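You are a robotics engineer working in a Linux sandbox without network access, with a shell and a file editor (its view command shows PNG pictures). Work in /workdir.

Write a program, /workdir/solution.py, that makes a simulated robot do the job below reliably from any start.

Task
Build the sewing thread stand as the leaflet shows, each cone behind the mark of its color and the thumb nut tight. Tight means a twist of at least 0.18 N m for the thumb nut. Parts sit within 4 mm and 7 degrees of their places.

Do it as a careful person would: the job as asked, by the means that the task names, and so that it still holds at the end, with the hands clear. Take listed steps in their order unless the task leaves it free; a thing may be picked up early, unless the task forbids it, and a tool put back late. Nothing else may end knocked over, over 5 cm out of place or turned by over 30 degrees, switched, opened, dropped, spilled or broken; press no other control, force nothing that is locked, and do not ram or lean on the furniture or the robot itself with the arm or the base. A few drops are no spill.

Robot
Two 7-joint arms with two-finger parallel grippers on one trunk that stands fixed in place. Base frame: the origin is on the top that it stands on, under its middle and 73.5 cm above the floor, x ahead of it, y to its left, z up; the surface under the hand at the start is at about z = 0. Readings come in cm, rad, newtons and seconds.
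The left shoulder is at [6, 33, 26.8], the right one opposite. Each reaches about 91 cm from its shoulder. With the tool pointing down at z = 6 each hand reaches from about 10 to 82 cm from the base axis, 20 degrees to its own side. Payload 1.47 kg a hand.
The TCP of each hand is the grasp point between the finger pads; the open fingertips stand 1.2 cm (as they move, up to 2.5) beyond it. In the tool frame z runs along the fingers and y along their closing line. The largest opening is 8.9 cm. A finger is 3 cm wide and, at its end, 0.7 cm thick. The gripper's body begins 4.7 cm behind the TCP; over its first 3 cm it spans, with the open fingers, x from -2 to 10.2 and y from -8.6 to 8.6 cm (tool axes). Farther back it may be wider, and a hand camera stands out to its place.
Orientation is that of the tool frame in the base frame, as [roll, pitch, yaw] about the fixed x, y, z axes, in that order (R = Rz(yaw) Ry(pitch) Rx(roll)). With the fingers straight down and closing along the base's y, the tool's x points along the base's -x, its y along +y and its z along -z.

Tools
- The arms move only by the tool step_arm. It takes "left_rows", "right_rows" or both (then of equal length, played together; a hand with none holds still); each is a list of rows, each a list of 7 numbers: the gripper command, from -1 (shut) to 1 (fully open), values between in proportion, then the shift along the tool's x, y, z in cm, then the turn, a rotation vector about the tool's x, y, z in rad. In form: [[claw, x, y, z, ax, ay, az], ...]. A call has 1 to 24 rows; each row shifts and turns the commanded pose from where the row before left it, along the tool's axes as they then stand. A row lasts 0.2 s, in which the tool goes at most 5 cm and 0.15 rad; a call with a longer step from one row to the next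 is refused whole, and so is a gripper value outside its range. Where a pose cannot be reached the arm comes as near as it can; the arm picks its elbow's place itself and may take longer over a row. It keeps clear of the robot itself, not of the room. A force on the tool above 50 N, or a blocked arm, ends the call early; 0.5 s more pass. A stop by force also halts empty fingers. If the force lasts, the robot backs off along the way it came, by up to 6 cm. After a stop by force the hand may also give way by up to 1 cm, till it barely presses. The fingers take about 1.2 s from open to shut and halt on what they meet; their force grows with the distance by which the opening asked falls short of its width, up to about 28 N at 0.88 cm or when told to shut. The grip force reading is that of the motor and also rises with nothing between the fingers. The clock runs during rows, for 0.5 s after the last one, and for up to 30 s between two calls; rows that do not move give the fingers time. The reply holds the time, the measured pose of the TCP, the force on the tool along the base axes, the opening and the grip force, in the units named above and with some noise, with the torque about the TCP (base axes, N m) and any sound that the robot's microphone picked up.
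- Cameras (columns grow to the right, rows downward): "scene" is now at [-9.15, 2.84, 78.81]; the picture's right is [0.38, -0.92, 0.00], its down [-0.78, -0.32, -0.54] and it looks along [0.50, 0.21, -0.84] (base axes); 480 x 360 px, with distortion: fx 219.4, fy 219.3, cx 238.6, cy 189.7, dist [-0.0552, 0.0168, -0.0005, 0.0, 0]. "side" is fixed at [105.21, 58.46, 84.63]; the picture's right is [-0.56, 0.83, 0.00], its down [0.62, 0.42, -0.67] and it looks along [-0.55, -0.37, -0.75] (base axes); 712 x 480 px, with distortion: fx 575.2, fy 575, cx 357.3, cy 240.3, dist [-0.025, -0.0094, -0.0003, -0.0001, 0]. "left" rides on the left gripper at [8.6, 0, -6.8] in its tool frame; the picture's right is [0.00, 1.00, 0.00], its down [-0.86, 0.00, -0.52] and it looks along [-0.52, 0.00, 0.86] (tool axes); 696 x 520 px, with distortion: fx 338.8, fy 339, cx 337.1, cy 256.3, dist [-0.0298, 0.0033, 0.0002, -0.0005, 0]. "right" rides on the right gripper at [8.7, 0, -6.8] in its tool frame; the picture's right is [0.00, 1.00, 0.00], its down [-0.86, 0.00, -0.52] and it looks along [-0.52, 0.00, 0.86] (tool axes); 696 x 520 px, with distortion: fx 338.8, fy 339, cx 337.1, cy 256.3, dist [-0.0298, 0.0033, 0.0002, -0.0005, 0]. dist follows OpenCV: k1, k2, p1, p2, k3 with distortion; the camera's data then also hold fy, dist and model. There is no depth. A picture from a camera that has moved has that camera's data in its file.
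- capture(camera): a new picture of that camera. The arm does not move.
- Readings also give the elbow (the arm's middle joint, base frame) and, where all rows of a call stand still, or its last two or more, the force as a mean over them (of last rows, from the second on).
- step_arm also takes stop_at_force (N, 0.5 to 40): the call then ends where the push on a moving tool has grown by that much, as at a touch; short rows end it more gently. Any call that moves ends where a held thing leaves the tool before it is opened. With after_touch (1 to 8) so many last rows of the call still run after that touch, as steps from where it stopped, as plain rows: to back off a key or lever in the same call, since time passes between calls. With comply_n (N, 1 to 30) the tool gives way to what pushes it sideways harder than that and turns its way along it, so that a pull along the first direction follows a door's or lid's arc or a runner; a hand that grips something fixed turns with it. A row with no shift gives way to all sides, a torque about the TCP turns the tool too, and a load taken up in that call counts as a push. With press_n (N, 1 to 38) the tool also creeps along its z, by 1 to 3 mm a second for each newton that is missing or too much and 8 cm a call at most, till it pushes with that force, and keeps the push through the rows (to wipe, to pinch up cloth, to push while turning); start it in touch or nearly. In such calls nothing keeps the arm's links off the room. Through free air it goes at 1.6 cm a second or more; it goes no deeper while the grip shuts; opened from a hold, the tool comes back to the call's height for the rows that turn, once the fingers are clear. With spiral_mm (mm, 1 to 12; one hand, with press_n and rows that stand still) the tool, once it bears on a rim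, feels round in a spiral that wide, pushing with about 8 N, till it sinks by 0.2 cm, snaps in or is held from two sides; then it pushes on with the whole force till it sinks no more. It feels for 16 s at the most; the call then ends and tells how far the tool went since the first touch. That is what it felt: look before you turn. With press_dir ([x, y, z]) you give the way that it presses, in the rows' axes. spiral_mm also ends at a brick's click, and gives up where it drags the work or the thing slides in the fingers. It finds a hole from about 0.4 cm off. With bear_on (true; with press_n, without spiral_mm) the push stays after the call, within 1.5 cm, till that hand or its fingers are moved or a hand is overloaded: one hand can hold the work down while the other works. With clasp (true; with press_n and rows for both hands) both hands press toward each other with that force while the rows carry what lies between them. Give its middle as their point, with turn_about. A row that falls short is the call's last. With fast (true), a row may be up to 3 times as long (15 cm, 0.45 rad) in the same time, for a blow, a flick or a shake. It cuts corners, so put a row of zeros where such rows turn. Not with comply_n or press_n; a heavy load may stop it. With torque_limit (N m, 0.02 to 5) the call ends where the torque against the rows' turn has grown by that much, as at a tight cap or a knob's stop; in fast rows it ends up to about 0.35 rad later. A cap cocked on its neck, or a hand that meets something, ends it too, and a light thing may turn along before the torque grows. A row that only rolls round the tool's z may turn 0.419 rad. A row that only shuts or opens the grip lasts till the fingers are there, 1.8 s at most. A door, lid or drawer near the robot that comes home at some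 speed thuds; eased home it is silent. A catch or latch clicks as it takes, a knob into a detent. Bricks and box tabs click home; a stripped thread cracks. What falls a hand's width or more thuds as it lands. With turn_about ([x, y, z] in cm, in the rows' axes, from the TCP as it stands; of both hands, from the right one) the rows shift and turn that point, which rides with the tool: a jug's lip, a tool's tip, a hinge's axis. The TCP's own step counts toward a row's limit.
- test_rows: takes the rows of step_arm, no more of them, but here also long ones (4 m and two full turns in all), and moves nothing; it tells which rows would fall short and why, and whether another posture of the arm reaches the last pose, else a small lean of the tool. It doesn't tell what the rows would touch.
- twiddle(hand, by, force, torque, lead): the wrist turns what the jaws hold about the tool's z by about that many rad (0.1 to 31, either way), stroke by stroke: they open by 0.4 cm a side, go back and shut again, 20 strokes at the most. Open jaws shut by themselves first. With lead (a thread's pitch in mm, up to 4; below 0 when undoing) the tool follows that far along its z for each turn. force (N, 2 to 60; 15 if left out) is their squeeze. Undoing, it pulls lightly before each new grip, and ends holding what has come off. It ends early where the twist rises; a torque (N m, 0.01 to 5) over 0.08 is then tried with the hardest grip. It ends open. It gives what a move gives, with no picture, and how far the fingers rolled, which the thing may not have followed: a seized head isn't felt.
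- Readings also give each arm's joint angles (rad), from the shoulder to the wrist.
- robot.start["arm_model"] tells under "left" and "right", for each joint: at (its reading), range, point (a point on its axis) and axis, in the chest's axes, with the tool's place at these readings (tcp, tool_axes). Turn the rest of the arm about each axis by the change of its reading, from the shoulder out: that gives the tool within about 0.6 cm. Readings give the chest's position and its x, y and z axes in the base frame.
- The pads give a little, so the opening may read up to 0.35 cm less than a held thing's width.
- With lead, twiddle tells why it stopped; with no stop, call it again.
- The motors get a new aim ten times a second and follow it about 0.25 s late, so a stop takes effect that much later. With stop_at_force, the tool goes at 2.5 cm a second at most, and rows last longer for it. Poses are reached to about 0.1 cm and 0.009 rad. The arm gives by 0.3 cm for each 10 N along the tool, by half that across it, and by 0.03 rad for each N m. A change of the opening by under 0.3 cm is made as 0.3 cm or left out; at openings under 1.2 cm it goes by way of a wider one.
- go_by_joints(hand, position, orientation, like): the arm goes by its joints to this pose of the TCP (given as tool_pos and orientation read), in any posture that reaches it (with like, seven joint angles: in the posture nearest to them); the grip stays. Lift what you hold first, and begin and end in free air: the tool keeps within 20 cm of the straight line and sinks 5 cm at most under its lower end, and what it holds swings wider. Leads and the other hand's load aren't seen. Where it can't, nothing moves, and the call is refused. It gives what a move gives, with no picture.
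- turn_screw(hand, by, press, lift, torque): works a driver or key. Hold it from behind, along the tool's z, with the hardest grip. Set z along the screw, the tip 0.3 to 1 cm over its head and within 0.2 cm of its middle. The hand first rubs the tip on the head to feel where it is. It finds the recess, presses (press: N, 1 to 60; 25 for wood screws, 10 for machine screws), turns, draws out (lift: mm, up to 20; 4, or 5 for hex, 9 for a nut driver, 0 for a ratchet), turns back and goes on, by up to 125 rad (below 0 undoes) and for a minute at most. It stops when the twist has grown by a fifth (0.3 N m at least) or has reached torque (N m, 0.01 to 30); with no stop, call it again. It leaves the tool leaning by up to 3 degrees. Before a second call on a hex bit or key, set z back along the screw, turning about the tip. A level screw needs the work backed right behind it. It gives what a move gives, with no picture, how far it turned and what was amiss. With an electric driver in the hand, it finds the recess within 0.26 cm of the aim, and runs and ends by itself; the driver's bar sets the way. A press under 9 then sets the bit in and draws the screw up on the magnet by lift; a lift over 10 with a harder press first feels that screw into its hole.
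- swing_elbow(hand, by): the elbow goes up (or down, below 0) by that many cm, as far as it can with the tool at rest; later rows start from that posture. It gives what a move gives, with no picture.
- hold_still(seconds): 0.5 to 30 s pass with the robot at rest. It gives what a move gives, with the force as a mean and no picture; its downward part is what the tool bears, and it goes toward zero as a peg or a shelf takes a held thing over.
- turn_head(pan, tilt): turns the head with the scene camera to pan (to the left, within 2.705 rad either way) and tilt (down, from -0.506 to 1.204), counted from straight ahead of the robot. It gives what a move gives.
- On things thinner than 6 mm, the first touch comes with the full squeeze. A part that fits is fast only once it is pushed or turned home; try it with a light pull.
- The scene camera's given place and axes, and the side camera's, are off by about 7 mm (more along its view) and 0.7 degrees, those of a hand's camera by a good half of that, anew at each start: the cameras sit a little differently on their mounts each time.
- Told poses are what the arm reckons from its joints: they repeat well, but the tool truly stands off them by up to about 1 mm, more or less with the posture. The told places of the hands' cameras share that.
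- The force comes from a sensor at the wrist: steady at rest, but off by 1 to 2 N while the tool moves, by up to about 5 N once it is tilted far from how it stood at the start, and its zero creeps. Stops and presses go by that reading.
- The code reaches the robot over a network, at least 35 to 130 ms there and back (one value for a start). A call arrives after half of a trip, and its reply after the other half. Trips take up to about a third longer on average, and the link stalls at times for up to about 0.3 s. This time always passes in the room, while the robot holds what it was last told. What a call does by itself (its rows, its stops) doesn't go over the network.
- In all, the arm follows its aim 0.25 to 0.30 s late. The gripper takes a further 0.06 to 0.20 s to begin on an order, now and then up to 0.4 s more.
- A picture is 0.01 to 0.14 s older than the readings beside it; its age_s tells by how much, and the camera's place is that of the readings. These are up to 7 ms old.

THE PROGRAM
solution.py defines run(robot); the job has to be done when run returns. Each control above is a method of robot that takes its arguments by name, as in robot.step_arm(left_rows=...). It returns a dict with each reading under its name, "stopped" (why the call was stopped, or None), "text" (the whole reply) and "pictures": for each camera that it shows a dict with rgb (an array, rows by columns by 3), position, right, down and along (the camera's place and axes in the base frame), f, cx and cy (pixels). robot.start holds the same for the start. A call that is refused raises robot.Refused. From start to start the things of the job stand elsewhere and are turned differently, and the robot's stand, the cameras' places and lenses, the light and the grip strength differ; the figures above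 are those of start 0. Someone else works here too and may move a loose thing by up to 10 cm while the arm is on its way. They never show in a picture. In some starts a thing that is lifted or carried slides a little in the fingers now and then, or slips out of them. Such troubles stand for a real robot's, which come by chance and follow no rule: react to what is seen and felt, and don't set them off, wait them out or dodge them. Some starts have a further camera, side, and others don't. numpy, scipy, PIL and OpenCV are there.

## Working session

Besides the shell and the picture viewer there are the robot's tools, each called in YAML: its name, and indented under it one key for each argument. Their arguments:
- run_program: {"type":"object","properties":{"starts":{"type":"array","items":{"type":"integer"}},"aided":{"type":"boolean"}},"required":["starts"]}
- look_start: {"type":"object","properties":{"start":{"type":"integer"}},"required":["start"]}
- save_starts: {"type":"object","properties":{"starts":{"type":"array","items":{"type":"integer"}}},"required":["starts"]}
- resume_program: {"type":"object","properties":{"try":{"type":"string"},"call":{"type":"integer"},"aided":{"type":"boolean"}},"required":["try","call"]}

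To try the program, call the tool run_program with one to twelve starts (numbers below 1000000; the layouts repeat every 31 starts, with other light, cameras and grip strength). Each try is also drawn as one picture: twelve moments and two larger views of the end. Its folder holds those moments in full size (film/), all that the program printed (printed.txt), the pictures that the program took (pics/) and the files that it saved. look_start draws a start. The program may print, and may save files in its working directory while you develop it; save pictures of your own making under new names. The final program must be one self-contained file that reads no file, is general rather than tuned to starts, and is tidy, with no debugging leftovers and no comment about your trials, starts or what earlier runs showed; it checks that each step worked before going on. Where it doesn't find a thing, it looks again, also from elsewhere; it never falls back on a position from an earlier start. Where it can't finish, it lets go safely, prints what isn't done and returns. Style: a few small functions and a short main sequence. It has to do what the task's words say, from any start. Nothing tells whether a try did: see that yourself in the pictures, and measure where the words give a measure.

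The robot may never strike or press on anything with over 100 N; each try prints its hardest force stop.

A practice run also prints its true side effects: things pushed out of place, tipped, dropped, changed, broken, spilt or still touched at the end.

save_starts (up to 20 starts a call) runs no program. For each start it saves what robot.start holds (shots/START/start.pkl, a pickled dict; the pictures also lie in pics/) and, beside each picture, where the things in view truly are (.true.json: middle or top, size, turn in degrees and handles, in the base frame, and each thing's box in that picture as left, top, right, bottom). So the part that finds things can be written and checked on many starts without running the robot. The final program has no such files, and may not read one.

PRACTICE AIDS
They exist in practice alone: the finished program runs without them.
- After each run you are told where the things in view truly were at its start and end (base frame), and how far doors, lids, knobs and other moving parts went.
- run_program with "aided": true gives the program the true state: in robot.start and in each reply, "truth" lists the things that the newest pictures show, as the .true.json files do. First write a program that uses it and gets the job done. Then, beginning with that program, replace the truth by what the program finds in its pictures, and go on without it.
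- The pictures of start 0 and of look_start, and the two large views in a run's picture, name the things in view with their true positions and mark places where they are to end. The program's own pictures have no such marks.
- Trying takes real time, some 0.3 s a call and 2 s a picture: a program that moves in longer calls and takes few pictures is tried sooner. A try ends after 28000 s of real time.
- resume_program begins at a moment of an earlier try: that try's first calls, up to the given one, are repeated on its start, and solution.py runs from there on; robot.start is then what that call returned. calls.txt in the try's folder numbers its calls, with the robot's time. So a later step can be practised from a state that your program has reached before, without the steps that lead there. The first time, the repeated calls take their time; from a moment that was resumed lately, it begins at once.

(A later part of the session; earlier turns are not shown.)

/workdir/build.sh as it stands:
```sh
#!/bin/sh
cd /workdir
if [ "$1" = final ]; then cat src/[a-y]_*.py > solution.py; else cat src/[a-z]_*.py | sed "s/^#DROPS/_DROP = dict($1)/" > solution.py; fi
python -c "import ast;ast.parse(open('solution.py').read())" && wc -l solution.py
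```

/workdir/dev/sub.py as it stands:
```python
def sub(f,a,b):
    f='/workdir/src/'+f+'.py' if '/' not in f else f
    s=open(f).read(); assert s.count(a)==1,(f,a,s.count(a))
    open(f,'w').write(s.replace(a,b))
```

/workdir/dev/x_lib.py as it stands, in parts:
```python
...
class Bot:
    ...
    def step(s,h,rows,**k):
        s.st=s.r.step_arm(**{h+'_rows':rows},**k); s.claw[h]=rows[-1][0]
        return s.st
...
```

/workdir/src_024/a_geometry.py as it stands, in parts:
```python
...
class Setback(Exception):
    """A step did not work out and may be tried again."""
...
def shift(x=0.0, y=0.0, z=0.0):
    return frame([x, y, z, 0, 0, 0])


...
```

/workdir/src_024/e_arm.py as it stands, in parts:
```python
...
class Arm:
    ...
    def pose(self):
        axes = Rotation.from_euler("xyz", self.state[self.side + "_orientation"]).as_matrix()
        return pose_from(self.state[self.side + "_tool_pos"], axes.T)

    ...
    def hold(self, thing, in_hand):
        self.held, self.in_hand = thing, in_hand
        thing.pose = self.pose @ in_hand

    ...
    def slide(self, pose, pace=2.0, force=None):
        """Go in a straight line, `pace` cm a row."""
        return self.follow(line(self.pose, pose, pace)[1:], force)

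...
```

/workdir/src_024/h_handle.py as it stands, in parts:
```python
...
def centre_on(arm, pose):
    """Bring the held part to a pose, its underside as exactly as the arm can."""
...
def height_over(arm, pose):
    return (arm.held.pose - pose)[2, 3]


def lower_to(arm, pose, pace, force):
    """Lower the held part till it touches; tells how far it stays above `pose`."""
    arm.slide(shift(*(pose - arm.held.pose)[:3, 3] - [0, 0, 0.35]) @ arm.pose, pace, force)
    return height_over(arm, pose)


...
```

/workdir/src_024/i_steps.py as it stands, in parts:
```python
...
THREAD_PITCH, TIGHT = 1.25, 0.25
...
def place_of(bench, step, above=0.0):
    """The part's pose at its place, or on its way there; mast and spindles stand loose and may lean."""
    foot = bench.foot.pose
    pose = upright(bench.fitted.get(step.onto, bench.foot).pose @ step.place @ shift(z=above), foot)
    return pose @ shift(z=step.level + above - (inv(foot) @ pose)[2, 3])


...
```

```bash
cd /workdir && python - <<'E'
import sys; sys.path.insert(0,'dev')
from sub import sub
sub('i_steps','''THREAD_PITCH, TIGHT = 1.25, 0.25
''','''THREAD_PITCH, TIGHT = 1.25, 0.25
STUD_TIP = 0.45    # how far the stud reaches into the nut before the thread takes
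''')
sub('i_steps','''def seat(bench, step, heading):
''','''def feel_stud(arm, top):
    """Rest the nut's rim on the stud's top: its height in the fingers is felt better than seen."""
    off_centre = shift(*0.7 * arm.pose[:2, 1]) @ top
    centre_on(arm, shift(z=0.9) @ off_centre)
    lower_to(arm, shift(z=-0.3) @ off_centre, 0.12, 4)
    error = height_over(arm, top)
    if error < -0.5:
        raise Setback("the stud was not felt under the nut")
    arm.hold(arm.held, inv(arm.pose) @ shift(z=-error) @ arm.held.pose)
    arm.slide(shift(z=0.6) @ arm.pose)


def seat(bench, step, heading):
''')
sub('i_steps','''    centre_on(arm, place_of(bench, step, kind.depth + 1.0) @ heading)
''','''    centre_on(arm, place_of(bench, step, kind.depth + 1.0) @ heading)
    if step.name == "nut":
        feel_stud(arm, place_of(bench, step, STUD_TIP) @ heading)
''')
E
./build.sh; grep -l "TAKE left nut.*lean 30" runs/*/log.txt; grep -h "TAKE left nut" runs/0[12]*/log.txt | grep -o "lean -\?[0-9]*" | sort | uniq -c
```

```text
1901 solution.py
runs/017_start40/log.txt
runs/022_start115/log.txt
runs/027_start146/log.txt
      8 lean -10
     14 lean -122
      2 lean -128
     35 lean -20
      1 lean -55
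      1 lean -75
      3 lean 0
      2 lean 10
      3 lean 20
      3 lean 30
      1 lean 60
      1 lean 75
      5 lean 90
```

run_program:
  starts: [146,136,154,139]
  aided: true

```text
start 146: the program ran to its end; ended at 894 s after 387 calls; force stops 0; side effects: none; picture: runs/028_start146/film.png
truly, at the start (base frame, cm): thread stand foot middle [50.0, 10.6, 2.7], turned -180.0 degrees; mast middle [67.0, 8.5, 8.7], turned -180.0 degrees; spindle middle [34.0, 19.0, 4.9], turned -180.0 degrees; cone holder middle [65.2, 33.4, 1.6], turned 159.0 degrees; red mini cone middle [19.9, 7.1, 4.5], turned 45.0 degrees; spindle middle [29.5, 19.0, 4.9], turned -180.0 degrees; cone holder middle [46.9, 25.2, 2.5], turned 160.0 degrees; yellow mini cone middle [74.0, 8.5, 4.5], turned -180.0 degrees; spindle middle [25.0, 19.0, 4.9], turned -180.0 degrees; cone holder middle [34.0, 33.0, 1.6], turned 65.0 degrees; blue mini cone middle [32.2, 8.5, 4.5], turned -180.0 degrees; guide arm middle [74.5, 23.5, 2.5], turned -180.0 degrees; thumb nut middle [16.1, 21.4, 1.7], turned -32.0 degrees; thread stand leaflet middle [47.7, -9.8, 13.3], turned 177.0 degrees; thread stand parts board middle [50.0, 16.0, 1.6], turned -180.0 degrees
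truly, at the end (base frame, cm): thread stand foot middle [50.0, 10.6, 2.7], turned -180.0 degrees; mast middle [50.0, 6.7, 10.1], turned 180.0 degrees; spindle middle [50.0, 12.7, 6.3], turned -166.0 degrees; cone holder middle [58.6, 12.7, 5.3], turned 129.0 degrees; red mini cone middle [58.6, 12.7, 7.8], turned 105.0 degrees; spindle middle [41.5, 12.7, 6.3], turned -149.0 degrees; cone holder middle [50.1, 12.6, 5.3], turned 130.0 degrees; yellow mini cone middle [50.1, 12.6, 7.8], turned 120.0 degrees; spindle middle [58.5, 12.7, 6.3], turned -136.0 degrees; cone holder middle [41.5, 12.7, 5.3], turned -145.0 degrees; blue mini cone middle [41.5, 12.7, 7.8], turned 165.0 degrees; guide arm middle [50.0, 6.8, 16.2], turned 179.0 degrees; thumb nut middle [50.0, 6.7, 17.4], turned 7.0 degrees; thread stand leaflet middle [47.7, -9.8, 13.3], turned 177.0 degrees; thread stand parts board middle [50.0, 16.0, 1.6], turned -180.0 degrees
[387] The thread stand is built and its thumb nut is tight.

start 136: the program ran to its end; ended at 1236 s after 570 calls; force stops 0; side effects: none; picture: runs/028_start136/film.png
truly, at the start (base frame, cm): thread stand foot middle [50.0, 10.5, 2.7], turned -180.0 degrees; mast middle [67.0, 8.5, 8.7], turned -180.0 degrees; spindle middle [34.0, 19.0, 4.9], turned -180.0 degrees; cone holder middle [78.3, 16.8, 2.5], turned 57.0 degrees; red mini cone middle [24.5, 8.5, 4.5], turned -180.0 degrees; spindle middle [29.5, 19.0, 4.9], turned -180.0 degrees; cone holder middle [64.2, 33.7, 1.6], turned -74.0 degrees; yellow mini cone middle [82.9, 7.8, 4.5], turned 170.0 degrees; spindle middle [25.0, 19.0, 4.9], turned -180.0 degrees; cone holder middle [33.4, 30.5, 1.6], turned 83.0 degrees; blue mini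 cone middle [32.2, 8.5, 4.5], turned -180.0 degrees; guide arm middle [74.5, 23.5, 2.5], turned -180.0 degrees; thumb nut middle [16.0, 14.9, 1.7], turned 128.0 degrees; thread stand leaflet middle [51.2, -11.9, 13.3], turned 170.0 degrees; thread stand parts board middle [50.0, 16.0, 1.6], turned -180.0 degrees
truly, at the end (base frame, cm): thread stand foot middle [50.0, 10.6, 2.7], turned 180.0 degrees; mast middle [50.0, 6.7, 10.1], turned 179.0 degrees; spindle middle [50.0, 12.7, 6.3], turned -164.0 degrees; cone holder middle [58.6, 12.8, 5.3], turned 56.0 degrees; red mini cone middle [58.6, 12.8, 7.8], turned -75.0 degrees; spindle middle [41.5, 12.7, 6.3], turned -150.0 degrees; cone holder middle [41.5, 12.7, 5.3], turned 46.0 degrees; yellow mini cone middle [50.1, 12.8, 7.8], turned 109.0 degrees; spindle middle [58.6, 12.7, 6.3], turned -130.0 degrees; cone holder middle [50.1, 12.8, 5.3], turned 69.0 degrees; blue mini cone middle [41.5, 12.7, 7.8], turned -142.0 degrees; guide arm middle [50.0, 6.7, 16.2], turned 178.0 degrees; thumb nut middle [50.0, 6.7, 17.4], turned -135.0 degrees; thread stand leaflet middle [51.2, -11.9, 13.3], turned 170.0 degrees; thread stand parts board middle [50.0, 16.0, 1.6], turned 180.0 degrees
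[232] Setback: the holder slipped out.
[294] Setback: the holder could not be taken as it lay, so room was made.
[398] Setback: the cone is not where it was.
[570] The thread stand is built and its thumb nut is tight.

start 154: the program ran to its end; ended at 886 s after 397 calls; force stops 0; side effects: none; picture: runs/028_start154/film.png
truly, at the start (base frame, cm): thread stand foot middle [50.0, 10.5, 2.7], turned 180.0 degrees; mast middle [67.0, 8.5, 8.7], turned 180.0 degrees; spindle middle [34.0, 19.0, 4.9], turned 180.0 degrees; cone holder middle [83.0, 10.6, 2.5], turned -46.0 degrees; red mini cone middle [24.5, 8.5, 4.5], turned -180.0 degrees; spindle middle [29.5, 19.0, 4.9], turned 180.0 degrees; cone holder middle [75.1, 32.5, 1.6], turned 103.0 degrees; yellow mini cone middle [74.0, 8.5, 4.5], turned -180.0 degrees; spindle middle [25.0, 19.0, 4.9], turned 180.0 degrees; cone holder middle [38.4, 31.2, 1.6], turned 89.0 degrees; blue mini cone middle [32.2, 8.5, 4.5], turned -180.0 degrees; guide arm middle [74.5, 23.5, 2.5], turned 180.0 degrees; thumb nut middle [16.3, 22.5, 1.7], turned 27.0 degrees; thread stand leaflet middle [50.2, -9.7, 13.3], turned 175.0 degrees; thread stand parts board middle [50.0, 16.0, 1.6], turned -180.0 degrees
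truly, at the end (base frame, cm): thread stand foot middle [50.0, 10.5, 2.7], turned 180.0 degrees; mast middle [50.0, 6.7, 10.1], turned -180.0 degrees; spindle middle [50.0, 12.7, 6.3], turned -165.0 degrees; cone holder middle [58.5, 12.7, 5.3], turned -136.0 degrees; red mini cone middle [58.5, 12.7, 7.8], turned 15.0 degrees; spindle middle [41.5, 12.7, 6.3], turned -150.0 degrees; cone holder middle [41.6, 12.6, 5.3], turned -151.0 degrees; yellow mini cone middle [49.9, 12.6, 7.8], turned 120.0 degrees; spindle middle [58.5, 12.7, 6.3], turned -135.0 degrees; cone holder middle [49.9, 12.7, 5.3], turned 60.0 degrees; blue mini cone middle [41.6, 12.6, 7.8], turned 15.0 degrees; guide arm middle [50.0, 6.7, 16.2], turned 179.0 degrees; thumb nut middle [50.0, 6.7, 17.4], turned 75.0 degrees; thread stand leaflet middle [50.2, -9.7, 13.3], turned 175.0 degrees; thread stand parts board middle [50.0, 16.0, 1.6], turned 180.0 degrees
[397] The thread stand is built and its thumb nut is tight.

start 139: the program ran to its end; ended at 1276 s after 574 calls; force stops 0; side effects: none; picture: runs/028_start139/film.png
truly, at the start (base frame, cm): thread stand foot middle [52.7, 19.1, 2.6], turned 84.0 degrees; mast middle [71.9, 8.0, 8.7], turned -180.0 degrees; spindle middle [38.9, 18.3, 4.9], turned -180.0 degrees; cone holder middle [66.9, 33.0, 1.6], turned 29.0 degrees; red mini cone middle [29.4, 7.8, 4.5], turned -180.0 degrees; spindle middle [34.4, 18.3, 4.9], turned -180.0 degrees; cone holder middle [69.2, 16.2, 2.5], turned -33.0 degrees; yellow mini cone middle [78.9, 8.0, 4.5], turned -180.0 degrees; spindle middle [29.9, 18.3, 4.9], turned -180.0 degrees; cone holder middle [35.0, 26.7, 2.5], turned -103.0 degrees; blue mini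 cone middle [37.1, 7.8, 4.5], turned -180.0 degrees; guide arm middle [79.4, 23.0, 2.5], turned -180.0 degrees; thumb nut middle [22.9, 21.3, 1.7], turned -180.0 degrees; thread stand leaflet middle [52.5, -7.7, 13.3], turned -180.0 degrees; thread stand parts board middle [54.9, 15.4, 1.6], turned -180.0 degrees
truly, at the end (base frame, cm): thread stand foot middle [52.7, 19.2, 2.6], turned 84.0 degrees; mast middle [48.9, 19.6, 9.9], turned 83.0 degrees; spindle middle [54.9, 19.0, 6.2], turned -36.0 degrees; cone holder middle [55.8, 27.4, 5.1], turned 53.0 degrees; red mini cone middle [53.9, 10.5, 7.7], turned 24.0 degrees; spindle middle [55.7, 27.4, 6.1], turned 57.0 degrees; cone holder middle [54.9, 19.0, 5.2], turned -73.0 degrees; yellow mini cone middle [54.9, 19.1, 7.6], turned 56.0 degrees; spindle middle [54.0, 10.5, 6.3], turned 25.0 degrees; cone holder middle [53.9, 10.5, 5.3], turned 71.0 degrees; blue mini cone middle [55.8, 27.4, 7.5], turned 70.0 degrees; guide arm middle [48.9, 19.8, 16.1], turned 83.0 degrees; thumb nut middle [48.9, 19.7, 17.3], turned 169.0 degrees; thread stand leaflet middle [52.5, -7.7, 13.3], turned -180.0 degrees; thread stand parts board middle [54.9, 15.4, 1.6], turned -180.0 degrees
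[124] Setback: the spindle slipped out.
[394] Setback: the guide slipped out.
[455] Setback: the guide could not be taken as it lay, so room was made.
[574] The thread stand is built and its thumb nut is tight.
```

```bash
cd /workdir && ./build.sh final && for s in 146 136 154 139; do echo "== $s"; awk '/PUT nut/{p=1} p' runs/028_start$s/log.txt | sed 's/np.float64//g; s/  */ /g' | grep -E "PUT|grip v|lower|sight|rose" | cut -c1-135; done
```

```text
1787 solution.py
== 146
[345 669s] PUT nut [50.01 6.75 17.21] tilt 0 hand 30
[347 670s] grip v62 sup 0.87 moved [ 0.01 -0.08 0.05 -0.02 -0.07 0.01] err(mm) [-0.3 0.4 -0.3] tilt 0.1/1
[347 670s] sight v62 guide sup 0.98 moved [-0.7 0. -0.2 -0.02 0.05 0.01] err(mm) [-0.5 0.5 0.1] tilt 0.3/0
[351 678s] lower 0.47 F [0.3, 0.8, 1.0] gap 2.73
[354 683s] lower -0.07 F [0.2, 0.8, 0.8] gap 2.73
[355 684s] lower 0.02 F [0.1, 0.9, 0.9] gap 2.73
[359 692s] sight v63 nut sup 0.71 moved [-0.08 -0.08 0.19 0.14 -0.08 -0. ] err(mm) [-0.5 0.6 -0.5] tilt 0.3/0
[363 698s] sight v64 nut sup 0.97 moved [-0.32 0.62 0.1 -0.04 0.03 -0. ] err(mm) [ 0.2 0.7 -0.4] tilt 0.2/0
[366 704s] sight v65 nut sup 0.84 moved [ 0.3 -0.14 0.43 0.17 0.02 -0. ] err(mm) [-0. 0.4 -0. ] tilt 0.2/0
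[370 833s] twiddle F [0.2, 0.2, -0.1] gap 4.23 fingers rolled: 4.136|strokes: 4|stopped: the twist at the wrist rose to the torque aske
[378 882s] sight v66 nut sup 0.90 moved [ 0.14 0.04 -8.05 0.52 -0.11 0. ] err(mm) [-0.1 0.3 -1.1] tilt 0.6/0
== 136
[528 1014s] PUT nut [50.12 6.65 17.23] tilt 0 hand 10
[530 1016s] grip v105 sup 0.83 moved [-0.01 -0.05 -0.02 -0. -0.24 -0. ] err(mm) [ 0.9 -0.2 -0.2] tilt 0.6/1
[530 1016s] sight v105 guide sup 0.95 moved [ 0.33 0.69 -0.18 -0.16 -0.23 0.24] err(mm) [1.5 0.2 0.1] tilt 0.1/0
[534 1024s] lower 0.37 F [0.6, -0.4, 1.1] gap 2.75
[537 1028s] lower -0.12 F [-0.1, -0.2, 3.3] gap 2.75
[538 1029s] lower -0.02 F [-0.6, 0.5, 8.6] gap 2.73
[542 1036s] sight v106 nut sup 0.94 moved [-0.26 1.08 0.62 -1.22 0.53 0. ] err(mm) [ 1. -0.1 -0.3] tilt 1.0/0
[546 1041s] sight v107 nut sup 0.93 moved [ 0. -0.13 0.26 -0.01 -0.14 0. ] err(mm) [ 1.2 -0.3 -0. ] tilt 0.3/0
[549 1047s] sight v108 nut sup 0.89 moved [-0.08 0.11 0.2 -0.2 -0.17 -0. ] err(mm) [ 1. -0.3 0.2] tilt 0.5/0
[553 1178s] twiddle F [0.7, -0.3, 0.3] gap 4.25 fingers rolled: 3.299|strokes: 4|stopped: the twist at the wrist rose to the torque ask
[561 1225s] sight v109 nut sup 0.93 moved [-0.45 0.05 -8.66 -0.45 -0.14 -0. ] err(mm) [ 0.6 -0.5 -1.5] tilt 0.8/0
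== 154
[353 665s] PUT nut [50.1 6.71 17.26] tilt 0 hand 30
[355 666s] grip v62 sup 0.85 moved [-0.16 0.05 0. 0. -0.05 -0. ] err(mm) [ 0.2 -0.1 1.7] tilt 0.1/1
[355 666s] sight v62 guide sup 1.00 moved [-0.33 -0.21 0.1 -0.05 -0.1 -0.03] err(mm) [-0.3 -0.4 0.5] tilt 1.1/0
[361 675s] lower 0.54 F [-0.1, -0.3, 0.2] gap 2.72
[364 679s] lower -0.11 F [-0.3, -0.1, 3.1] gap 2.72
[365 681s] lower -0.01 F [0.0, -0.5, 0.4] gap 2.72
[369 687s] sight v63 nut sup 0.80 moved [ 0.3 -0.89 0.15 1.24 0.41 0. ] err(mm) [ 0.3 -0.2 -0.4] tilt 1.4/0
[373 694s] sight v64 nut sup 0.93 moved [ 0.06 -1.03 0.42 0.07 -0.01 -0. ] err(mm) [-0.6 0.1 0. ] tilt 0.1/0
[376 699s] sight v65 nut sup 0.96 moved [-0.41 0.22 0.4 0.15 -0.09 0. ] err(mm) [-0.3 0.4 0.4] tilt 0.3/0
[380 827s] twiddle F [-0.3, 0.2, -0.6] gap 4.23 fingers rolled: 3.7|strokes: 4|stopped: the twist at the wrist rose to the torque asked
[388 875s] sight v66 nut sup 0.93 moved [ 0.46 0.24 -7.56 0.3 0.01 -0. ] err(mm) [-0.2 -0.1 -0.1] tilt 0.6/0
== 139
[529 1050s] PUT nut [48.86 19.63 17.21] tilt 1 hand 10
[531 1051s] grip v103 sup 0.86 moved [ 0.08 0.01 -0.06 -0. -0.18 -0. ] err(mm) [-0.6 -0.8 0.1] tilt 1.1/2
[531 1051s] sight v103 guide sup 0.92 moved [ 0.17 0.06 -0.03 0.11 0.06 -0.01] err(mm) [ 0.6 -1. -0.2] tilt 0.6/179
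[536 1060s] lower 0.34 F [-1.0, -0.5, 0.5] gap 2.68
[541 1066s] lower -0.12 F [-0.8, 0.0, 0.5] gap 2.68
[542 1067s] lower -0.02 F [-1.4, 0.5, 5.3] gap 2.68
[546 1074s] sight v104 nut sup 0.99 moved [ 0.38 -0.58 0.01 0.74 0.48 -0. ] err(mm) [ 0.1 -1.3 -0.1] tilt 0.3/1
[550 1079s] sight v105 nut sup 0.97 moved [-0.16 -0.11 0.48 0.09 0.23 0. ] err(mm) [-0.1 -1.3 0.4] tilt 0.5/1
[553 1085s] sight v106 nut sup 0.89 moved [ 0. 0.25 0.4 -0.1 -0.16 0. ] err(mm) [ 0. -1. 0.8] tilt 0.7/1
[557 1214s] twiddle F [-1.1, -0.8, -0.5] gap 4.24 fingers rolled: 4.59|strokes: 4|stopped: the twist at the wrist rose to the torque as
[565 1264s] sight v107 nut sup 0.86 moved [-0.21 0.42 -6.76 0.05 -0.33 0. ] err(mm) [ 0.1 -0.6 1. ] tilt 1.0/1
```

```bash
cd /workdir && cp solution.py dev/final_029.py && cp -r src src_029 && md5sum solution.py && diff dev/final_024.py solution.py; grep -c -E "_log|truth|pickle" solution.py; awk 'length>120' solution.py | wc -l
```

```text
ccff939355bec9d26a38cdb811449d4d  solution.py
1456a1457
> STUD_TIP = 0.45    # how far the stud reaches into the nut before the thread takes
1633a1635,1646
> def feel_stud(arm, top):
>     """Rest the nut's rim on the stud's top: its height in the fingers is felt better than seen."""
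>     off_centre = shift(*0.7 * arm.pose[:2, 1]) @ top
>     centre_on(arm, shift(z=0.9) @ off_centre)
>     lower_to(arm, shift(z=-0.3) @ off_centre, 0.12, 4)
>     error = height_over(arm, top)
>     if error < -0.5:
>         raise Setback("the stud was not felt under the nut")
>     arm.hold(arm.held, inv(arm.pose) @ shift(z=-error) @ arm.held.pose)
>     arm.slide(shift(z=0.6) @ arm.pose)
> 
> 
1637a1651,1652
>     if step.name == "nut":
>         feel_stud(arm, place_of(bench, step, STUD_TIP) @ heading)
0
0
```

run_program:
  starts: [174,175,176,177,178,179,180,181,182,183,184,185]

```text
start 174: the program ran to its end; ended at 918 s after 396 calls; force stops 0; side effects: none; picture: runs/029_start174/film.png
truly, at the start (base frame, cm): thread stand foot middle [49.9, 10.1, 2.7], turned 179.0 degrees; mast middle [66.8, 7.6, 8.7], turned 179.0 degrees; spindle middle [34.0, 18.9, 4.9], turned 179.0 degrees; cone holder middle [85.6, 2.0, 2.3], turned 82.0 degrees; red mini cone middle [24.3, 8.6, 4.5], turned 179.0 degrees; spindle middle [29.6, 19.0, 4.9], turned 179.0 degrees; cone holder middle [69.5, 32.5, 1.6], turned -161.0 degrees; yellow mini cone middle [72.7, 6.2, 4.5], turned 27.0 degrees; spindle middle [25.1, 19.1, 4.9], turned 179.0 degrees; cone holder middle [22.1, 31.6, 1.6], turned -143.0 degrees; blue mini cone middle [32.0, 8.4, 4.5], turned 179.0 degrees; guide arm middle [74.6, 22.4, 2.5], turned 179.0 degrees; thumb nut middle [19.9, 20.1, 1.7], turned -79.0 degrees; thread stand leaflet middle [50.2, -9.9, 13.3], turned -177.0 degrees; thread stand parts board middle [50.0, 15.5, 1.6], turned 179.0 degrees
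truly, at the end (base frame, cm): thread stand foot middle [49.9, 10.1, 2.7], turned 179.0 degrees; mast middle [49.7, 6.2, 10.1], turned 178.0 degrees; spindle middle [49.9, 12.2, 6.3], turned -168.0 degrees; cone holder middle [58.4, 12.1, 5.3], turned 17.0 degrees; red mini cone middle [58.4, 12.1, 7.8], turned 12.0 degrees; spindle middle [41.4, 12.4, 6.3], turned -154.0 degrees; cone holder middle [49.9, 12.2, 5.3], turned 138.0 degrees; yellow mini cone middle [50.0, 12.2, 7.8], turned -35.0 degrees; spindle middle [58.4, 12.0, 6.3], turned -137.0 degrees; cone holder middle [41.4, 12.4, 5.3], turned 35.0 degrees; blue mini cone middle [41.4, 12.4, 7.8], turned 28.0 degrees; guide arm middle [49.7, 6.2, 16.2], turned 176.0 degrees; thumb nut middle [49.7, 6.2, 17.4], turned -14.0 degrees; thread stand leaflet middle [50.2, -9.9, 13.3], turned -177.0 degrees; thread stand parts board middle [50.0, 15.5, 1.6], turned 179.0 degrees
The thread stand is built and its thumb nut is tight.

start 175: the program ran to its end; ended at 906 s after 420 calls; force stops 0; side effects: none; picture: runs/029_start175/film.png
truly, at the start (base frame, cm): thread stand foot middle [50.0, 10.6, 2.7], turned -180.0 degrees; mast middle [67.0, 8.5, 8.7], turned -180.0 degrees; spindle middle [34.0, 19.0, 4.9], turned -180.0 degrees; cone holder middle [60.4, 33.4, 1.6], turned 67.0 degrees; red mini cone middle [24.5, 8.5, 4.5], turned -180.0 degrees; spindle middle [29.5, 19.0, 4.9], turned -180.0 degrees; cone holder middle [77.7, -5.2, 1.6], turned -96.0 degrees; yellow mini cone middle [74.0, 8.5, 4.5], turned -180.0 degrees; spindle middle [25.0, 19.0, 4.9], turned -180.0 degrees; cone holder middle [18.2, 27.2, 2.5], turned 7.0 degrees; blue mini cone middle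 [32.2, 8.5, 4.5], turned -180.0 degrees; guide arm middle [74.5, 23.5, 2.5], turned -180.0 degrees; thumb nut middle [18.0, 22.0, 1.7], turned -180.0 degrees; thread stand leaflet middle [47.5, -11.2, 13.3], turned -180.0 degrees; thread stand parts board middle [50.0, 16.0, 1.6], turned -180.0 degrees
truly, at the end (base frame, cm): thread stand foot middle [50.0, 10.6, 2.7], turned -180.0 degrees; mast middle [50.0, 6.7, 10.1], turned 179.0 degrees; spindle middle [50.0, 12.7, 6.3], turned -169.0 degrees; cone holder middle [50.1, 12.8, 5.3], turned 4.0 degrees; red mini cone middle [58.6, 12.7, 7.8], turned 15.0 degrees; spindle middle [41.5, 12.7, 6.3], turned -150.0 degrees; cone holder middle [58.6, 12.7, 5.3], turned -176.0 degrees; yellow mini cone middle [50.2, 12.8, 7.8], turned 121.0 degrees; spindle middle [58.5, 12.7, 6.3], turned -135.0 degrees; cone holder middle [41.5, 12.7, 5.3], turned -142.0 degrees; blue mini cone middle [41.5, 12.8, 7.8], turned 165.0 degrees; guide arm middle [50.0, 6.7, 16.2], turned 178.0 degrees; thumb nut middle [50.0, 6.7, 17.4], turned -98.0 degrees; thread stand leaflet middle [47.5, -11.2, 13.3], turned -180.0 degrees; thread stand parts board middle [50.0, 16.0, 1.6], turned -180.0 degrees
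The thread stand is built and its thumb nut is tight.

start 176: the program ran to its end; ended at 940 s after 421 calls; force stops 0; side effects: none; picture: runs/029_start176/film.png
truly, at the start (base frame, cm): thread stand foot middle [50.0, 10.6, 2.7], turned -180.0 degrees; mast middle [67.0, 8.5, 8.7], turned -180.0 degrees; spindle middle [34.0, 19.0, 4.9], turned -180.0 degrees; cone holder middle [71.0, 31.2, 1.6], turned 62.0 degrees; red mini cone middle [24.5, 8.5, 4.5], turned -180.0 degrees; spindle middle [29.5, 19.0, 4.9], turned -180.0 degrees; cone holder middle [54.0, 21.5, 2.5], turned -76.0 degrees; yellow mini cone middle [83.2, 6.6, 4.5], turned 46.0 degrees; spindle middle [25.0, 19.0, 4.9], turned -180.0 degrees; cone holder middle [36.2, 27.6, 2.5], turned 0.0 degrees; blue mini cone middle [32.2, 8.5, 4.5], turned -180.0 degrees; guide arm middle [74.5, 23.5, 2.5], turned -180.0 degrees; thumb nut middle [18.7, 12.1, 1.7], turned 179.0 degrees; thread stand leaflet middle [47.6, -9.6, 13.3], turned 179.0 degrees; thread stand parts board middle [50.0, 16.0, 1.6], turned -180.0 degrees
truly, at the end (base frame, cm): thread stand foot middle [50.0, 10.6, 2.7], turned -180.0 degrees; mast middle [50.0, 6.7, 10.1], turned 180.0 degrees; spindle middle [50.0, 12.7, 6.3], turned -165.0 degrees; cone holder middle [58.6, 12.7, 5.3], turned 16.0 degrees; red mini cone middle [58.6, 12.7, 7.8], turned 16.0 degrees; spindle middle [41.5, 12.7, 6.3], turned -17.0 degrees; cone holder middle [50.0, 12.8, 5.3], turned -121.0 degrees; yellow mini cone middle [50.0, 12.8, 7.8], turned -45.0 degrees; spindle middle [58.5, 12.7, 6.3], turned -134.0 degrees; cone holder middle [41.6, 12.7, 5.3], turned 166.0 degrees; blue mini cone middle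 [41.5, 12.6, 7.8], turned 15.0 degrees; guide arm middle [50.1, 6.7, 16.2], turned 179.0 degrees; thumb nut middle [50.0, 6.7, 17.4], turned -104.0 degrees; thread stand leaflet middle [47.6, -9.6, 13.3], turned 179.0 degrees; thread stand parts board middle [50.0, 16.0, 1.6], turned -180.0 degrees
The thread stand is built and its thumb nut is tight.

start 177: the program ran to its end; ended at 925 s after 423 calls; force stops 0; side effects: none; picture: runs/029_start177/film.png
truly, at the start (base frame, cm): thread stand foot middle [50.0, 10.5, 2.7], turned -180.0 degrees; mast middle [67.0, 8.5, 8.7], turned -180.0 degrees; spindle middle [34.0, 19.0, 4.9], turned -180.0 degrees; cone holder middle [65.2, 33.4, 1.6], turned 159.0 degrees; red mini cone middle [19.9, 7.1, 4.5], turned 45.0 degrees; spindle middle [29.5, 19.0, 4.9], turned -180.0 degrees; cone holder middle [46.9, 25.2, 2.5], turned 160.0 degrees; yellow mini cone middle [74.0, 8.5, 4.5], turned -180.0 degrees; spindle middle [25.0, 19.0, 4.9], turned -180.0 degrees; cone holder middle [34.0, 33.0, 1.6], turned 65.0 degrees; blue mini cone middle [32.2, 8.5, 4.5], turned -180.0 degrees; guide arm middle [74.5, 23.5, 2.5], turned -180.0 degrees; thumb nut middle [16.1, 21.4, 1.7], turned -32.0 degrees; thread stand leaflet middle [47.7, -9.8, 13.3], turned 177.0 degrees; thread stand parts board middle [50.0, 16.0, 1.6], turned -180.0 degrees
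truly, at the end (base frame, cm): thread stand foot middle [50.0, 10.5, 2.7], turned 180.0 degrees; mast middle [50.0, 6.7, 10.1], turned 178.0 degrees; spindle middle [50.0, 12.7, 6.3], turned -164.0 degrees; cone holder middle [58.6, 12.7, 5.3], turned 129.0 degrees; red mini cone middle [58.6, 12.7, 7.8], turned 106.0 degrees; spindle middle [41.5, 12.7, 6.3], turned -30.0 degrees; cone holder middle [50.0, 12.6, 5.3], turned 130.0 degrees; yellow mini cone middle [49.9, 12.6, 7.8], turned 105.0 degrees; spindle middle [58.5, 12.7, 6.3], turned -135.0 degrees; cone holder middle [41.6, 12.8, 5.3], turned -146.0 degrees; blue mini cone middle [41.6, 12.8, 7.8], turned 165.0 degrees; guide arm middle [50.0, 6.6, 16.2], turned 178.0 degrees; thumb nut middle [50.0, 6.7, 17.4], turned 21.0 degrees; thread stand leaflet middle [47.7, -9.8, 13.3], turned 177.0 degrees; thread stand parts board middle [50.0, 16.0, 1.6], turned 180.0 degrees
The thread stand is built and its thumb nut is tight.

start 178: the program ran to its end; ended at 1138 s after 537 calls; force stops 0; side effects: none; picture: runs/029_start178/film.png
truly, at the start (base frame, cm): thread stand foot middle [52.1, 12.6, 2.7], turned -176.0 degrees; mast middle [69.2, 11.7, 8.7], turned -176.0 degrees; spindle middle [35.5, 19.9, 4.9], turned -176.0 degrees; cone holder middle [58.2, 28.9, 2.5], turned 59.0 degrees; red mini cone middle [27.8, 7.6, 4.5], turned -132.0 degrees; spindle middle [31.0, 19.6, 4.9], turned -176.0 degrees; cone holder middle [46.0, 29.3, 2.5], turned 32.0 degrees; yellow mini cone middle [82.3, 10.8, 4.5], turned -150.0 degrees; spindle middle [26.5, 19.3, 4.9], turned -176.0 degrees; cone holder middle [16.8, 15.8, 2.5], turned 149.0 degrees; blue mini cone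 middle [34.5, 9.3, 4.5], turned -176.0 degrees; guide arm middle [75.6, 27.2, 2.5], turned -176.0 degrees; thumb nut middle [19.3, 21.8, 1.7], turned -176.0 degrees; thread stand leaflet middle [50.4, -11.1, 13.3], turned 177.0 degrees; thread stand parts board middle [51.7, 18.0, 1.6], turned -176.0 degrees
truly, at the end (base frame, cm): thread stand foot middle [52.1, 12.6, 2.7], turned -176.0 degrees; mast middle [52.3, 8.8, 10.1], turned -177.0 degrees; spindle middle [52.0, 14.7, 6.3], turned 9.0 degrees; cone holder middle [52.0, 14.7, 5.3], turned 49.0 degrees; red mini cone middle [60.4, 15.3, 7.8], turned 110.0 degrees; spindle middle [43.4, 14.1, 6.3], turned 24.0 degrees; cone holder middle [43.5, 14.1, 5.3], turned 171.0 degrees; yellow mini cone middle [52.0, 14.6, 7.8], turned 170.0 degrees; spindle middle [60.4, 15.3, 6.3], turned -85.0 degrees; cone holder middle [60.4, 15.3, 5.3], turned -90.0 degrees; blue mini cone middle [43.4, 14.0, 7.8], turned 174.0 degrees; guide arm middle [52.3, 8.7, 16.2], turned -178.0 degrees; thumb nut middle [52.3, 8.8, 17.4], turned -85.0 degrees; thread stand leaflet middle [50.4, -11.1, 13.3], turned 177.0 degrees; thread stand parts board middle [51.7, 18.0, 1.6], turned -176.0 degrees
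Setback: the spindle slipped out.
Setback: the holder is not where it was.
The thread stand is built and its thumb nut is tight.

start 179: the program ran to its end; ended at 874 s after 396 calls; force stops 0; side effects: none; picture: runs/029_start179/film.png
truly, at the start (base frame, cm): thread stand foot middle [50.5, 12.5, 2.7], turned -177.0 degrees; mast middle [67.6, 11.2, 8.7], turned -177.0 degrees; spindle middle [34.1, 20.3, 4.9], turned -177.0 degrees; cone holder middle [87.1, 10.8, 2.5], turned -97.0 degrees; red mini cone middle [22.4, 9.2, 4.5], turned -152.0 degrees; spindle middle [29.6, 20.1, 4.9], turned -177.0 degrees; cone holder middle [50.6, 29.7, 2.5], turned -63.0 degrees; yellow mini cone middle [74.6, 11.5, 4.5], turned -177.0 degrees; spindle middle [25.1, 19.9, 4.9], turned -177.0 degrees; cone holder middle [40.8, 30.1, 2.3], turned 42.0 degrees; blue mini cone middle [32.0, 9.9, 4.5], turned -43.0 degrees; guide arm middle [74.4, 26.5, 2.5], turned -177.0 degrees; thumb nut middle [18.0, 22.6, 1.7], turned -177.0 degrees; thread stand leaflet middle [52.0, -11.4, 13.3], turned -177.0 degrees; thread stand parts board middle [50.3, 18.0, 1.6], turned -177.0 degrees
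truly, at the end (base frame, cm): thread stand foot middle [50.5, 12.5, 2.7], turned -178.0 degrees; mast middle [50.6, 8.7, 10.1], turned -179.0 degrees; spindle middle [50.4, 14.7, 6.3], turned -159.0 degrees; cone holder middle [59.0, 15.1, 5.3], turned -155.0 degrees; red mini cone middle [59.0, 15.1, 7.8], turned -90.0 degrees; spindle middle [41.9, 14.3, 6.3], turned -146.0 degrees; cone holder middle [50.4, 14.7, 5.3], turned -104.0 degrees; yellow mini cone middle [50.4, 14.6, 7.8], turned 110.0 degrees; spindle middle [58.9, 15.1, 6.3], turned -131.0 degrees; cone holder middle [41.9, 14.3, 5.3], turned -44.0 degrees; blue mini cone middle [41.9, 14.2, 7.8], turned -56.0 degrees; guide arm middle [50.6, 8.7, 16.2], turned 179.0 degrees; thumb nut middle [50.6, 8.7, 17.4], turned -140.0 degrees; thread stand leaflet middle [52.0, -11.4, 13.3], turned -177.0 degrees; thread stand parts board middle [50.3, 18.0, 1.6], turned -177.0 degrees
The thread stand is built and its thumb nut is tight.

start 180: the program ran to its end; ended at 916 s after 404 calls; force stops 0; side effects: none; picture: runs/029_start180/film.png
truly, at the start (base frame, cm): thread stand foot middle [50.0, 10.5, 2.7], turned 180.0 degrees; mast middle [67.0, 8.5, 8.7], turned 180.0 degrees; spindle middle [34.0, 19.0, 4.9], turned 180.0 degrees; cone holder middle [57.0, 21.8, 2.5], turned -7.0 degrees; red mini cone middle [19.6, 7.5, 4.5], turned 96.0 degrees; spindle middle [29.5, 19.0, 4.9], turned 180.0 degrees; cone holder middle [82.2, 29.6, 2.1], turned -24.0 degrees; yellow mini cone middle [74.0, 9.4, 4.5], turned -117.0 degrees; spindle middle [25.0, 19.0, 4.9], turned 180.0 degrees; cone holder middle [51.4, 32.0, 1.6], turned -53.0 degrees; blue mini cone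 middle [32.2, 8.5, 4.5], turned 180.0 degrees; guide arm middle [74.5, 23.5, 2.5], turned 180.0 degrees; thumb nut middle [18.0, 22.0, 1.7], turned 180.0 degrees; thread stand leaflet middle [47.0, -11.3, 13.3], turned 176.0 degrees; thread stand parts board middle [50.0, 16.0, 1.6], turned 180.0 degrees
truly, at the end (base frame, cm): thread stand foot middle [50.0, 10.5, 2.7], turned 180.0 degrees; mast middle [50.0, 6.7, 10.1], turned 180.0 degrees; spindle middle [50.0, 12.7, 6.3], turned -164.0 degrees; cone holder middle [50.1, 12.7, 5.3], turned -50.0 degrees; red mini cone middle [58.6, 12.7, 7.8], turned 156.0 degrees; spindle middle [41.5, 12.7, 6.3], turned -149.0 degrees; cone holder middle [58.6, 12.7, 5.3], turned -158.0 degrees; yellow mini cone middle [50.1, 12.7, 7.8], turned 169.0 degrees; spindle middle [58.5, 12.7, 6.3], turned -136.0 degrees; cone holder middle [41.5, 12.7, 5.3], turned 83.0 degrees; blue mini cone middle [41.5, 12.7, 7.8], turned 165.0 degrees; guide arm middle [50.1, 6.7, 16.2], turned 178.0 degrees; thumb nut middle [50.0, 6.7, 17.4], turned -97.0 degrees; thread stand leaflet middle [47.0, -11.3, 13.3], turned 176.0 degrees; thread stand parts board middle [50.0, 16.0, 1.6], turned -180.0 degrees
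The thread stand is built and its thumb nut is tight.

start 181: the program ran to its end; ended at 1439 s after 725 calls; force stops 0; side effects: none; picture: runs/029_start181/film.png
truly, at the start (base frame, cm): thread stand foot middle [51.7, 9.3, 2.7], turned 180.0 degrees; mast middle [68.7, 7.1, 8.7], turned 180.0 degrees; spindle middle [35.8, 17.8, 4.9], turned 180.0 degrees; cone holder middle [59.1, 23.9, 2.5], turned 71.0 degrees; red mini cone middle [26.2, 7.4, 4.5], turned 180.0 degrees; spindle middle [31.3, 17.9, 4.9], turned 180.0 degrees; cone holder middle [40.4, 33.1, 1.6], turned -82.0 degrees; yellow mini cone middle [80.7, 6.2, 4.5], turned 65.0 degrees; spindle middle [26.8, 17.9, 4.9], turned 180.0 degrees; cone holder middle [18.3, 2.3, 2.3], turned 9.0 degrees; blue mini cone middle [33.9, 7.3, 4.5], turned 180.0 degrees; guide arm middle [76.3, 22.1, 2.5], turned 180.0 degrees; thumb nut middle [21.1, 13.8, 1.7], turned -85.0 degrees; thread stand leaflet middle [48.6, -11.3, 13.3], turned 180.0 degrees; thread stand parts board middle [51.7, 14.7, 1.6], turned 180.0 degrees
truly, at the end (base frame, cm): thread stand foot middle [51.7, 9.3, 2.7], turned 180.0 degrees; mast middle [51.7, 5.4, 10.1], turned 179.0 degrees; spindle middle [51.8, 11.4, 6.3], turned -175.0 degrees; cone holder middle [51.7, 11.4, 5.3], turned 11.0 degrees; red mini cone middle [60.3, 11.2, 7.8], turned -166.0 degrees; spindle middle [43.2, 11.4, 6.3], turned -136.0 degrees; cone holder middle [43.2, 11.4, 5.3], turned 63.0 degrees; yellow mini cone middle [51.7, 11.4, 7.8], turned 33.0 degrees; spindle middle [60.2, 11.4, 6.3], turned 158.0 degrees; cone holder middle [60.3, 11.3, 5.3], turned 12.0 degrees; blue mini cone middle [43.2, 11.3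, 7.8], turned -1.0 degrees; guide arm middle [51.7, 5.4, 16.2], turned 177.0 degrees; thumb nut middle [51.7, 5.4, 17.4], turned -60.0 degrees; thread stand leaflet middle [48.6, -11.3, 13.3], turned 180.0 degrees; thread stand parts board middle [51.7, 14.7, 1.6], turned 180.0 degrees
Setback: the spindle did not go in.
Setback: the spindle slipped out.
Setback: the spindle could not be taken as it lay, so room was made.
Setback: the cone slid in the fingers as it was lifted.
The thread stand is built and its thumb nut is tight.

start 182: the program ran to its end; ended at 1007 s after 466 calls; force stops 0; side effects: none; picture: runs/029_start182/film.png
truly, at the start (base frame, cm): thread stand foot middle [49.7, 11.9, 2.7], turned -180.0 degrees; mast middle [66.7, 9.9, 8.7], turned -180.0 degrees; spindle middle [33.6, 20.2, 4.9], turned -180.0 degrees; cone holder middle [89.1, 16.4, 2.1], turned -92.0 degrees; red mini cone middle [23.6, 10.9, 4.5], turned 114.0 degrees; spindle middle [29.1, 20.2, 4.9], turned -180.0 degrees; cone holder middle [51.8, 25.8, 2.5], turned -75.0 degrees; yellow mini cone middle [83.9, 9.6, 4.5], turned -8.0 degrees; spindle middle [24.6, 20.1, 4.9], turned -180.0 degrees; cone holder middle [33.9, 27.1, 2.5], turned -172.0 degrees; blue mini cone middle [31.9, 9.7, 4.5], turned -180.0 degrees; guide arm middle [74.1, 25.0, 2.5], turned -180.0 degrees; thumb nut middle [19.5, 19.1, 1.7], turned 58.0 degrees; thread stand leaflet middle [50.3, -9.7, 13.3], turned 170.0 degrees; thread stand parts board middle [49.7, 17.3, 1.6], turned -180.0 degrees
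truly, at the end (base frame, cm): thread stand foot middle [49.7, 11.9, 2.7], turned -180.0 degrees; mast middle [49.7, 8.0, 10.1], turned 178.0 degrees; spindle middle [49.7, 14.0, 6.3], turned -164.0 degrees; cone holder middle [58.1, 14.0, 5.3], turned -150.0 degrees; red mini cone middle [58.1, 14.0, 7.8], turned -81.0 degrees; spindle middle [41.2, 13.9, 6.3], turned -149.0 degrees; cone holder middle [49.8, 14.0, 5.3], turned -133.0 degrees; yellow mini cone middle [49.8, 14.0, 7.8], turned -70.0 degrees; spindle middle [58.2, 14.1, 6.3], turned -120.0 degrees; cone holder middle [41.2, 13.9, 5.3], turned -7.0 degrees; blue mini cone middle [41.1, 13.8, 7.8], turned 167.0 degrees; guide arm middle [49.7, 8.0, 16.2], turned 177.0 degrees; thumb nut middle [49.7, 8.0, 17.4], turned 148.0 degrees; thread stand leaflet middle [50.3, -9.7, 13.3], turned 170.0 degrees; thread stand parts board middle [49.7, 17.3, 1.6], turned -180.0 degrees
Setback: the cone slipped out.
The thread stand is built and its thumb nut is tight.

start 183: the program ran to its end; ended at 1105 s after 489 calls; force stops 0; side effects: none; picture: runs/029_start183/film.png
truly, at the start (base frame, cm): thread stand foot middle [50.1, 23.0, 2.7], turned 44.0 degrees; mast middle [66.9, 8.2, 8.7], turned 178.0 degrees; spindle middle [34.2, 19.7, 4.9], turned 178.0 degrees; cone holder middle [85.9, 7.1, 2.5], turned -76.0 degrees; red mini cone middle [24.4, 9.5, 4.5], turned 178.0 degrees; spindle middle [29.7, 19.8, 4.9], turned 178.0 degrees; cone holder middle [43.6, 5.6, 2.5], turned 94.0 degrees; yellow mini cone middle [78.7, 7.5, 4.5], turned -19.0 degrees; spindle middle [25.2, 19.9, 4.9], turned 178.0 degrees; cone holder middle [8.6, 12.8, 1.6], turned -55.0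 degrees; blue mini cone middle [32.1, 9.2, 4.5], turned 178.0 degrees; guide arm middle [74.9, 23.0, 2.5], turned 178.0 degrees; thumb nut middle [18.4, 14.7, 1.7], turned -164.0 degrees; thread stand leaflet middle [47.1, -11.5, 13.3], turned -178.0 degrees; thread stand parts board middle [50.1, 16.2, 1.6], turned 178.0 degrees
truly, at the end (base frame, cm): thread stand foot middle [50.1, 23.0, 2.7], turned 44.0 degrees; mast middle [47.5, 25.8, 10.0], turned -136.0 degrees; spindle middle [51.7, 21.5, 6.3], turned -167.0 degrees; cone holder middle [57.8, 27.4, 5.3], turned -153.0 degrees; red mini cone middle [45.6, 15.6, 7.8], turned 43.0 degrees; spindle middle [57.7, 27.4, 6.3], turned -2.0 degrees; cone holder middle [51.7, 21.5, 5.3], turned 138.0 degrees; yellow mini cone middle [51.6, 21.6, 7.8], turned -125.0 degrees; spindle middle [45.6, 15.6, 6.3], turned 28.0 degrees; cone holder middle [45.6, 15.6, 5.3], turned -161.0 degrees; blue mini cone middle [57.8, 27.5, 7.8], turned -127.0 degrees; guide arm middle [47.5, 25.8, 16.2], turned -138.0 degrees; thumb nut middle [47.5, 25.8, 17.4], turned -145.0 degrees; thread stand parts board middle [50.1, 16.2, 1.6], turned 178.0 degrees; thread stand leaflet middle [47.1, -11.5, 13.3], turned -178.0 degrees
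Setback: the holder could not be taken as it lay, so room was made.
Setback: the cone is not where it was.
The thread stand is built and its thumb nut is tight.

start 184: the program ran to its end; ended at 907 s after 398 calls; force stops 0; side effects: none; picture: runs/029_start184/film.png
truly, at the start (base frame, cm): thread stand foot middle [50.9, 20.3, 2.6], turned -76.0 degrees; mast middle [67.0, 8.5, 8.7], turned -180.0 degrees; spindle middle [34.0, 19.0, 4.9], turned -180.0 degrees; cone holder middle [67.9, 18.0, 2.5], turned -65.0 degrees; red mini cone middle [24.5, 8.5, 4.5], turned -180.0 degrees; spindle middle [29.5, 19.0, 4.9], turned -180.0 degrees; cone holder middle [74.3, 31.4, 1.6], turned 146.0 degrees; yellow mini cone middle [84.9, 8.0, 4.5], turned 20.0 degrees; spindle middle [25.0, 19.0, 4.9], turned -180.0 degrees; cone holder middle [23.9, 33.6, 1.6], turned -82.0 degrees; blue mini cone middle [32.2, 8.5, 4.5], turned -180.0 degrees; guide arm middle [74.5, 23.5, 2.5], turned -180.0 degrees; thumb nut middle [18.0, 22.0, 1.7], turned -180.0 degrees; thread stand leaflet middle [48.8, -9.2, 13.3], turned 179.0 degrees; thread stand parts board middle [50.0, 16.0, 1.6], turned -180.0 degrees
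truly, at the end (base frame, cm): thread stand foot middle [50.9, 20.3, 2.6], turned -76.0 degrees; mast middle [54.7, 21.3, 9.9], turned 103.0 degrees; spindle middle [48.9, 19.9, 6.2], turned -6.0 degrees; cone holder middle [48.9, 19.8, 5.2], turned 89.0 degrees; red mini cone middle [46.8, 28.1, 7.5], turned -107.0 degrees; spindle middle [50.9, 11.6, 6.3], turned 134.0 degrees; cone holder middle [50.9, 11.7, 5.3], turned -111.0 degrees; yellow mini cone middle [48.9, 19.8, 7.6], turned 95.0 degrees; spindle middle [46.7, 28.1, 6.1], turned -122.0 degrees; cone holder middle [46.7, 28.1, 5.1], turned -53.0 degrees; blue mini cone middle [50.9, 11.6, 7.8], turned 179.0 degrees; guide arm middle [54.7, 21.4, 16.1], turned 101.0 degrees; thumb nut middle [54.7, 21.4, 17.3], turned 112.0 degrees; thread stand parts board middle [50.0, 16.0, 1.6], turned -180.0 degrees; thread stand leaflet middle [48.8, -9.2, 13.3], turned 179.0 degrees
The thread stand is built and its thumb nut is tight.

start 185: the program ran to its end; ended at 890 s after 396 calls; force stops 0; side effects: none; picture: runs/029_start185/film.png
truly, at the start (base frame, cm): thread stand foot middle [50.0, 10.5, 2.7], turned 180.0 degrees; mast middle [67.0, 8.5, 8.7], turned 180.0 degrees; spindle middle [34.0, 19.0, 4.9], turned 180.0 degrees; cone holder middle [83.0, 10.6, 2.5], turned -46.0 degrees; red mini cone middle [24.5, 8.5, 4.5], turned -180.0 degrees; spindle middle [29.5, 19.0, 4.9], turned 180.0 degrees; cone holder middle [75.1, 32.5, 1.6], turned 103.0 degrees; yellow mini cone middle [74.0, 8.5, 4.5], turned -180.0 degrees; spindle middle [25.0, 19.0, 4.9], turned 180.0 degrees; cone holder middle [38.4, 31.2, 1.6], turned 89.0 degrees; blue mini cone middle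 [32.2, 8.5, 4.5], turned -180.0 degrees; guide arm middle [74.5, 23.5, 2.5], turned 180.0 degrees; thumb nut middle [16.3, 22.5, 1.7], turned 27.0 degrees; thread stand leaflet middle [50.2, -9.7, 13.3], turned 175.0 degrees; thread stand parts board middle [50.0, 16.0, 1.6], turned -180.0 degrees
truly, at the end (base frame, cm): thread stand foot middle [50.0, 10.5, 2.7], turned 180.0 degrees; mast middle [50.0, 6.7, 10.1], turned 180.0 degrees; spindle middle [50.0, 12.7, 6.3], turned -165.0 degrees; cone holder middle [58.5, 12.6, 5.3], turned -136.0 degrees; red mini cone middle [58.6, 12.6, 7.8], turned 15.0 degrees; spindle middle [41.5, 12.7, 6.3], turned -151.0 degrees; cone holder middle [41.5, 12.6, 5.3], turned -152.0 degrees; yellow mini cone middle [50.2, 12.6, 7.8], turned 105.0 degrees; spindle middle [58.5, 12.7, 6.3], turned -136.0 degrees; cone holder middle [50.1, 12.7, 5.3], turned 45.0 degrees; blue mini cone middle [41.5, 12.6, 7.8], turned 15.0 degrees; guide arm middle [50.0, 6.7, 16.2], turned 178.0 degrees; thumb nut middle [50.0, 6.7, 17.4], turned 75.0 degrees; thread stand leaflet middle [50.2, -9.7, 13.3], turned 175.0 degrees; thread stand parts board middle [50.0, 16.0, 1.6], turned 180.0 degrees
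The thread stand is built and its thumb nut is tight.
```

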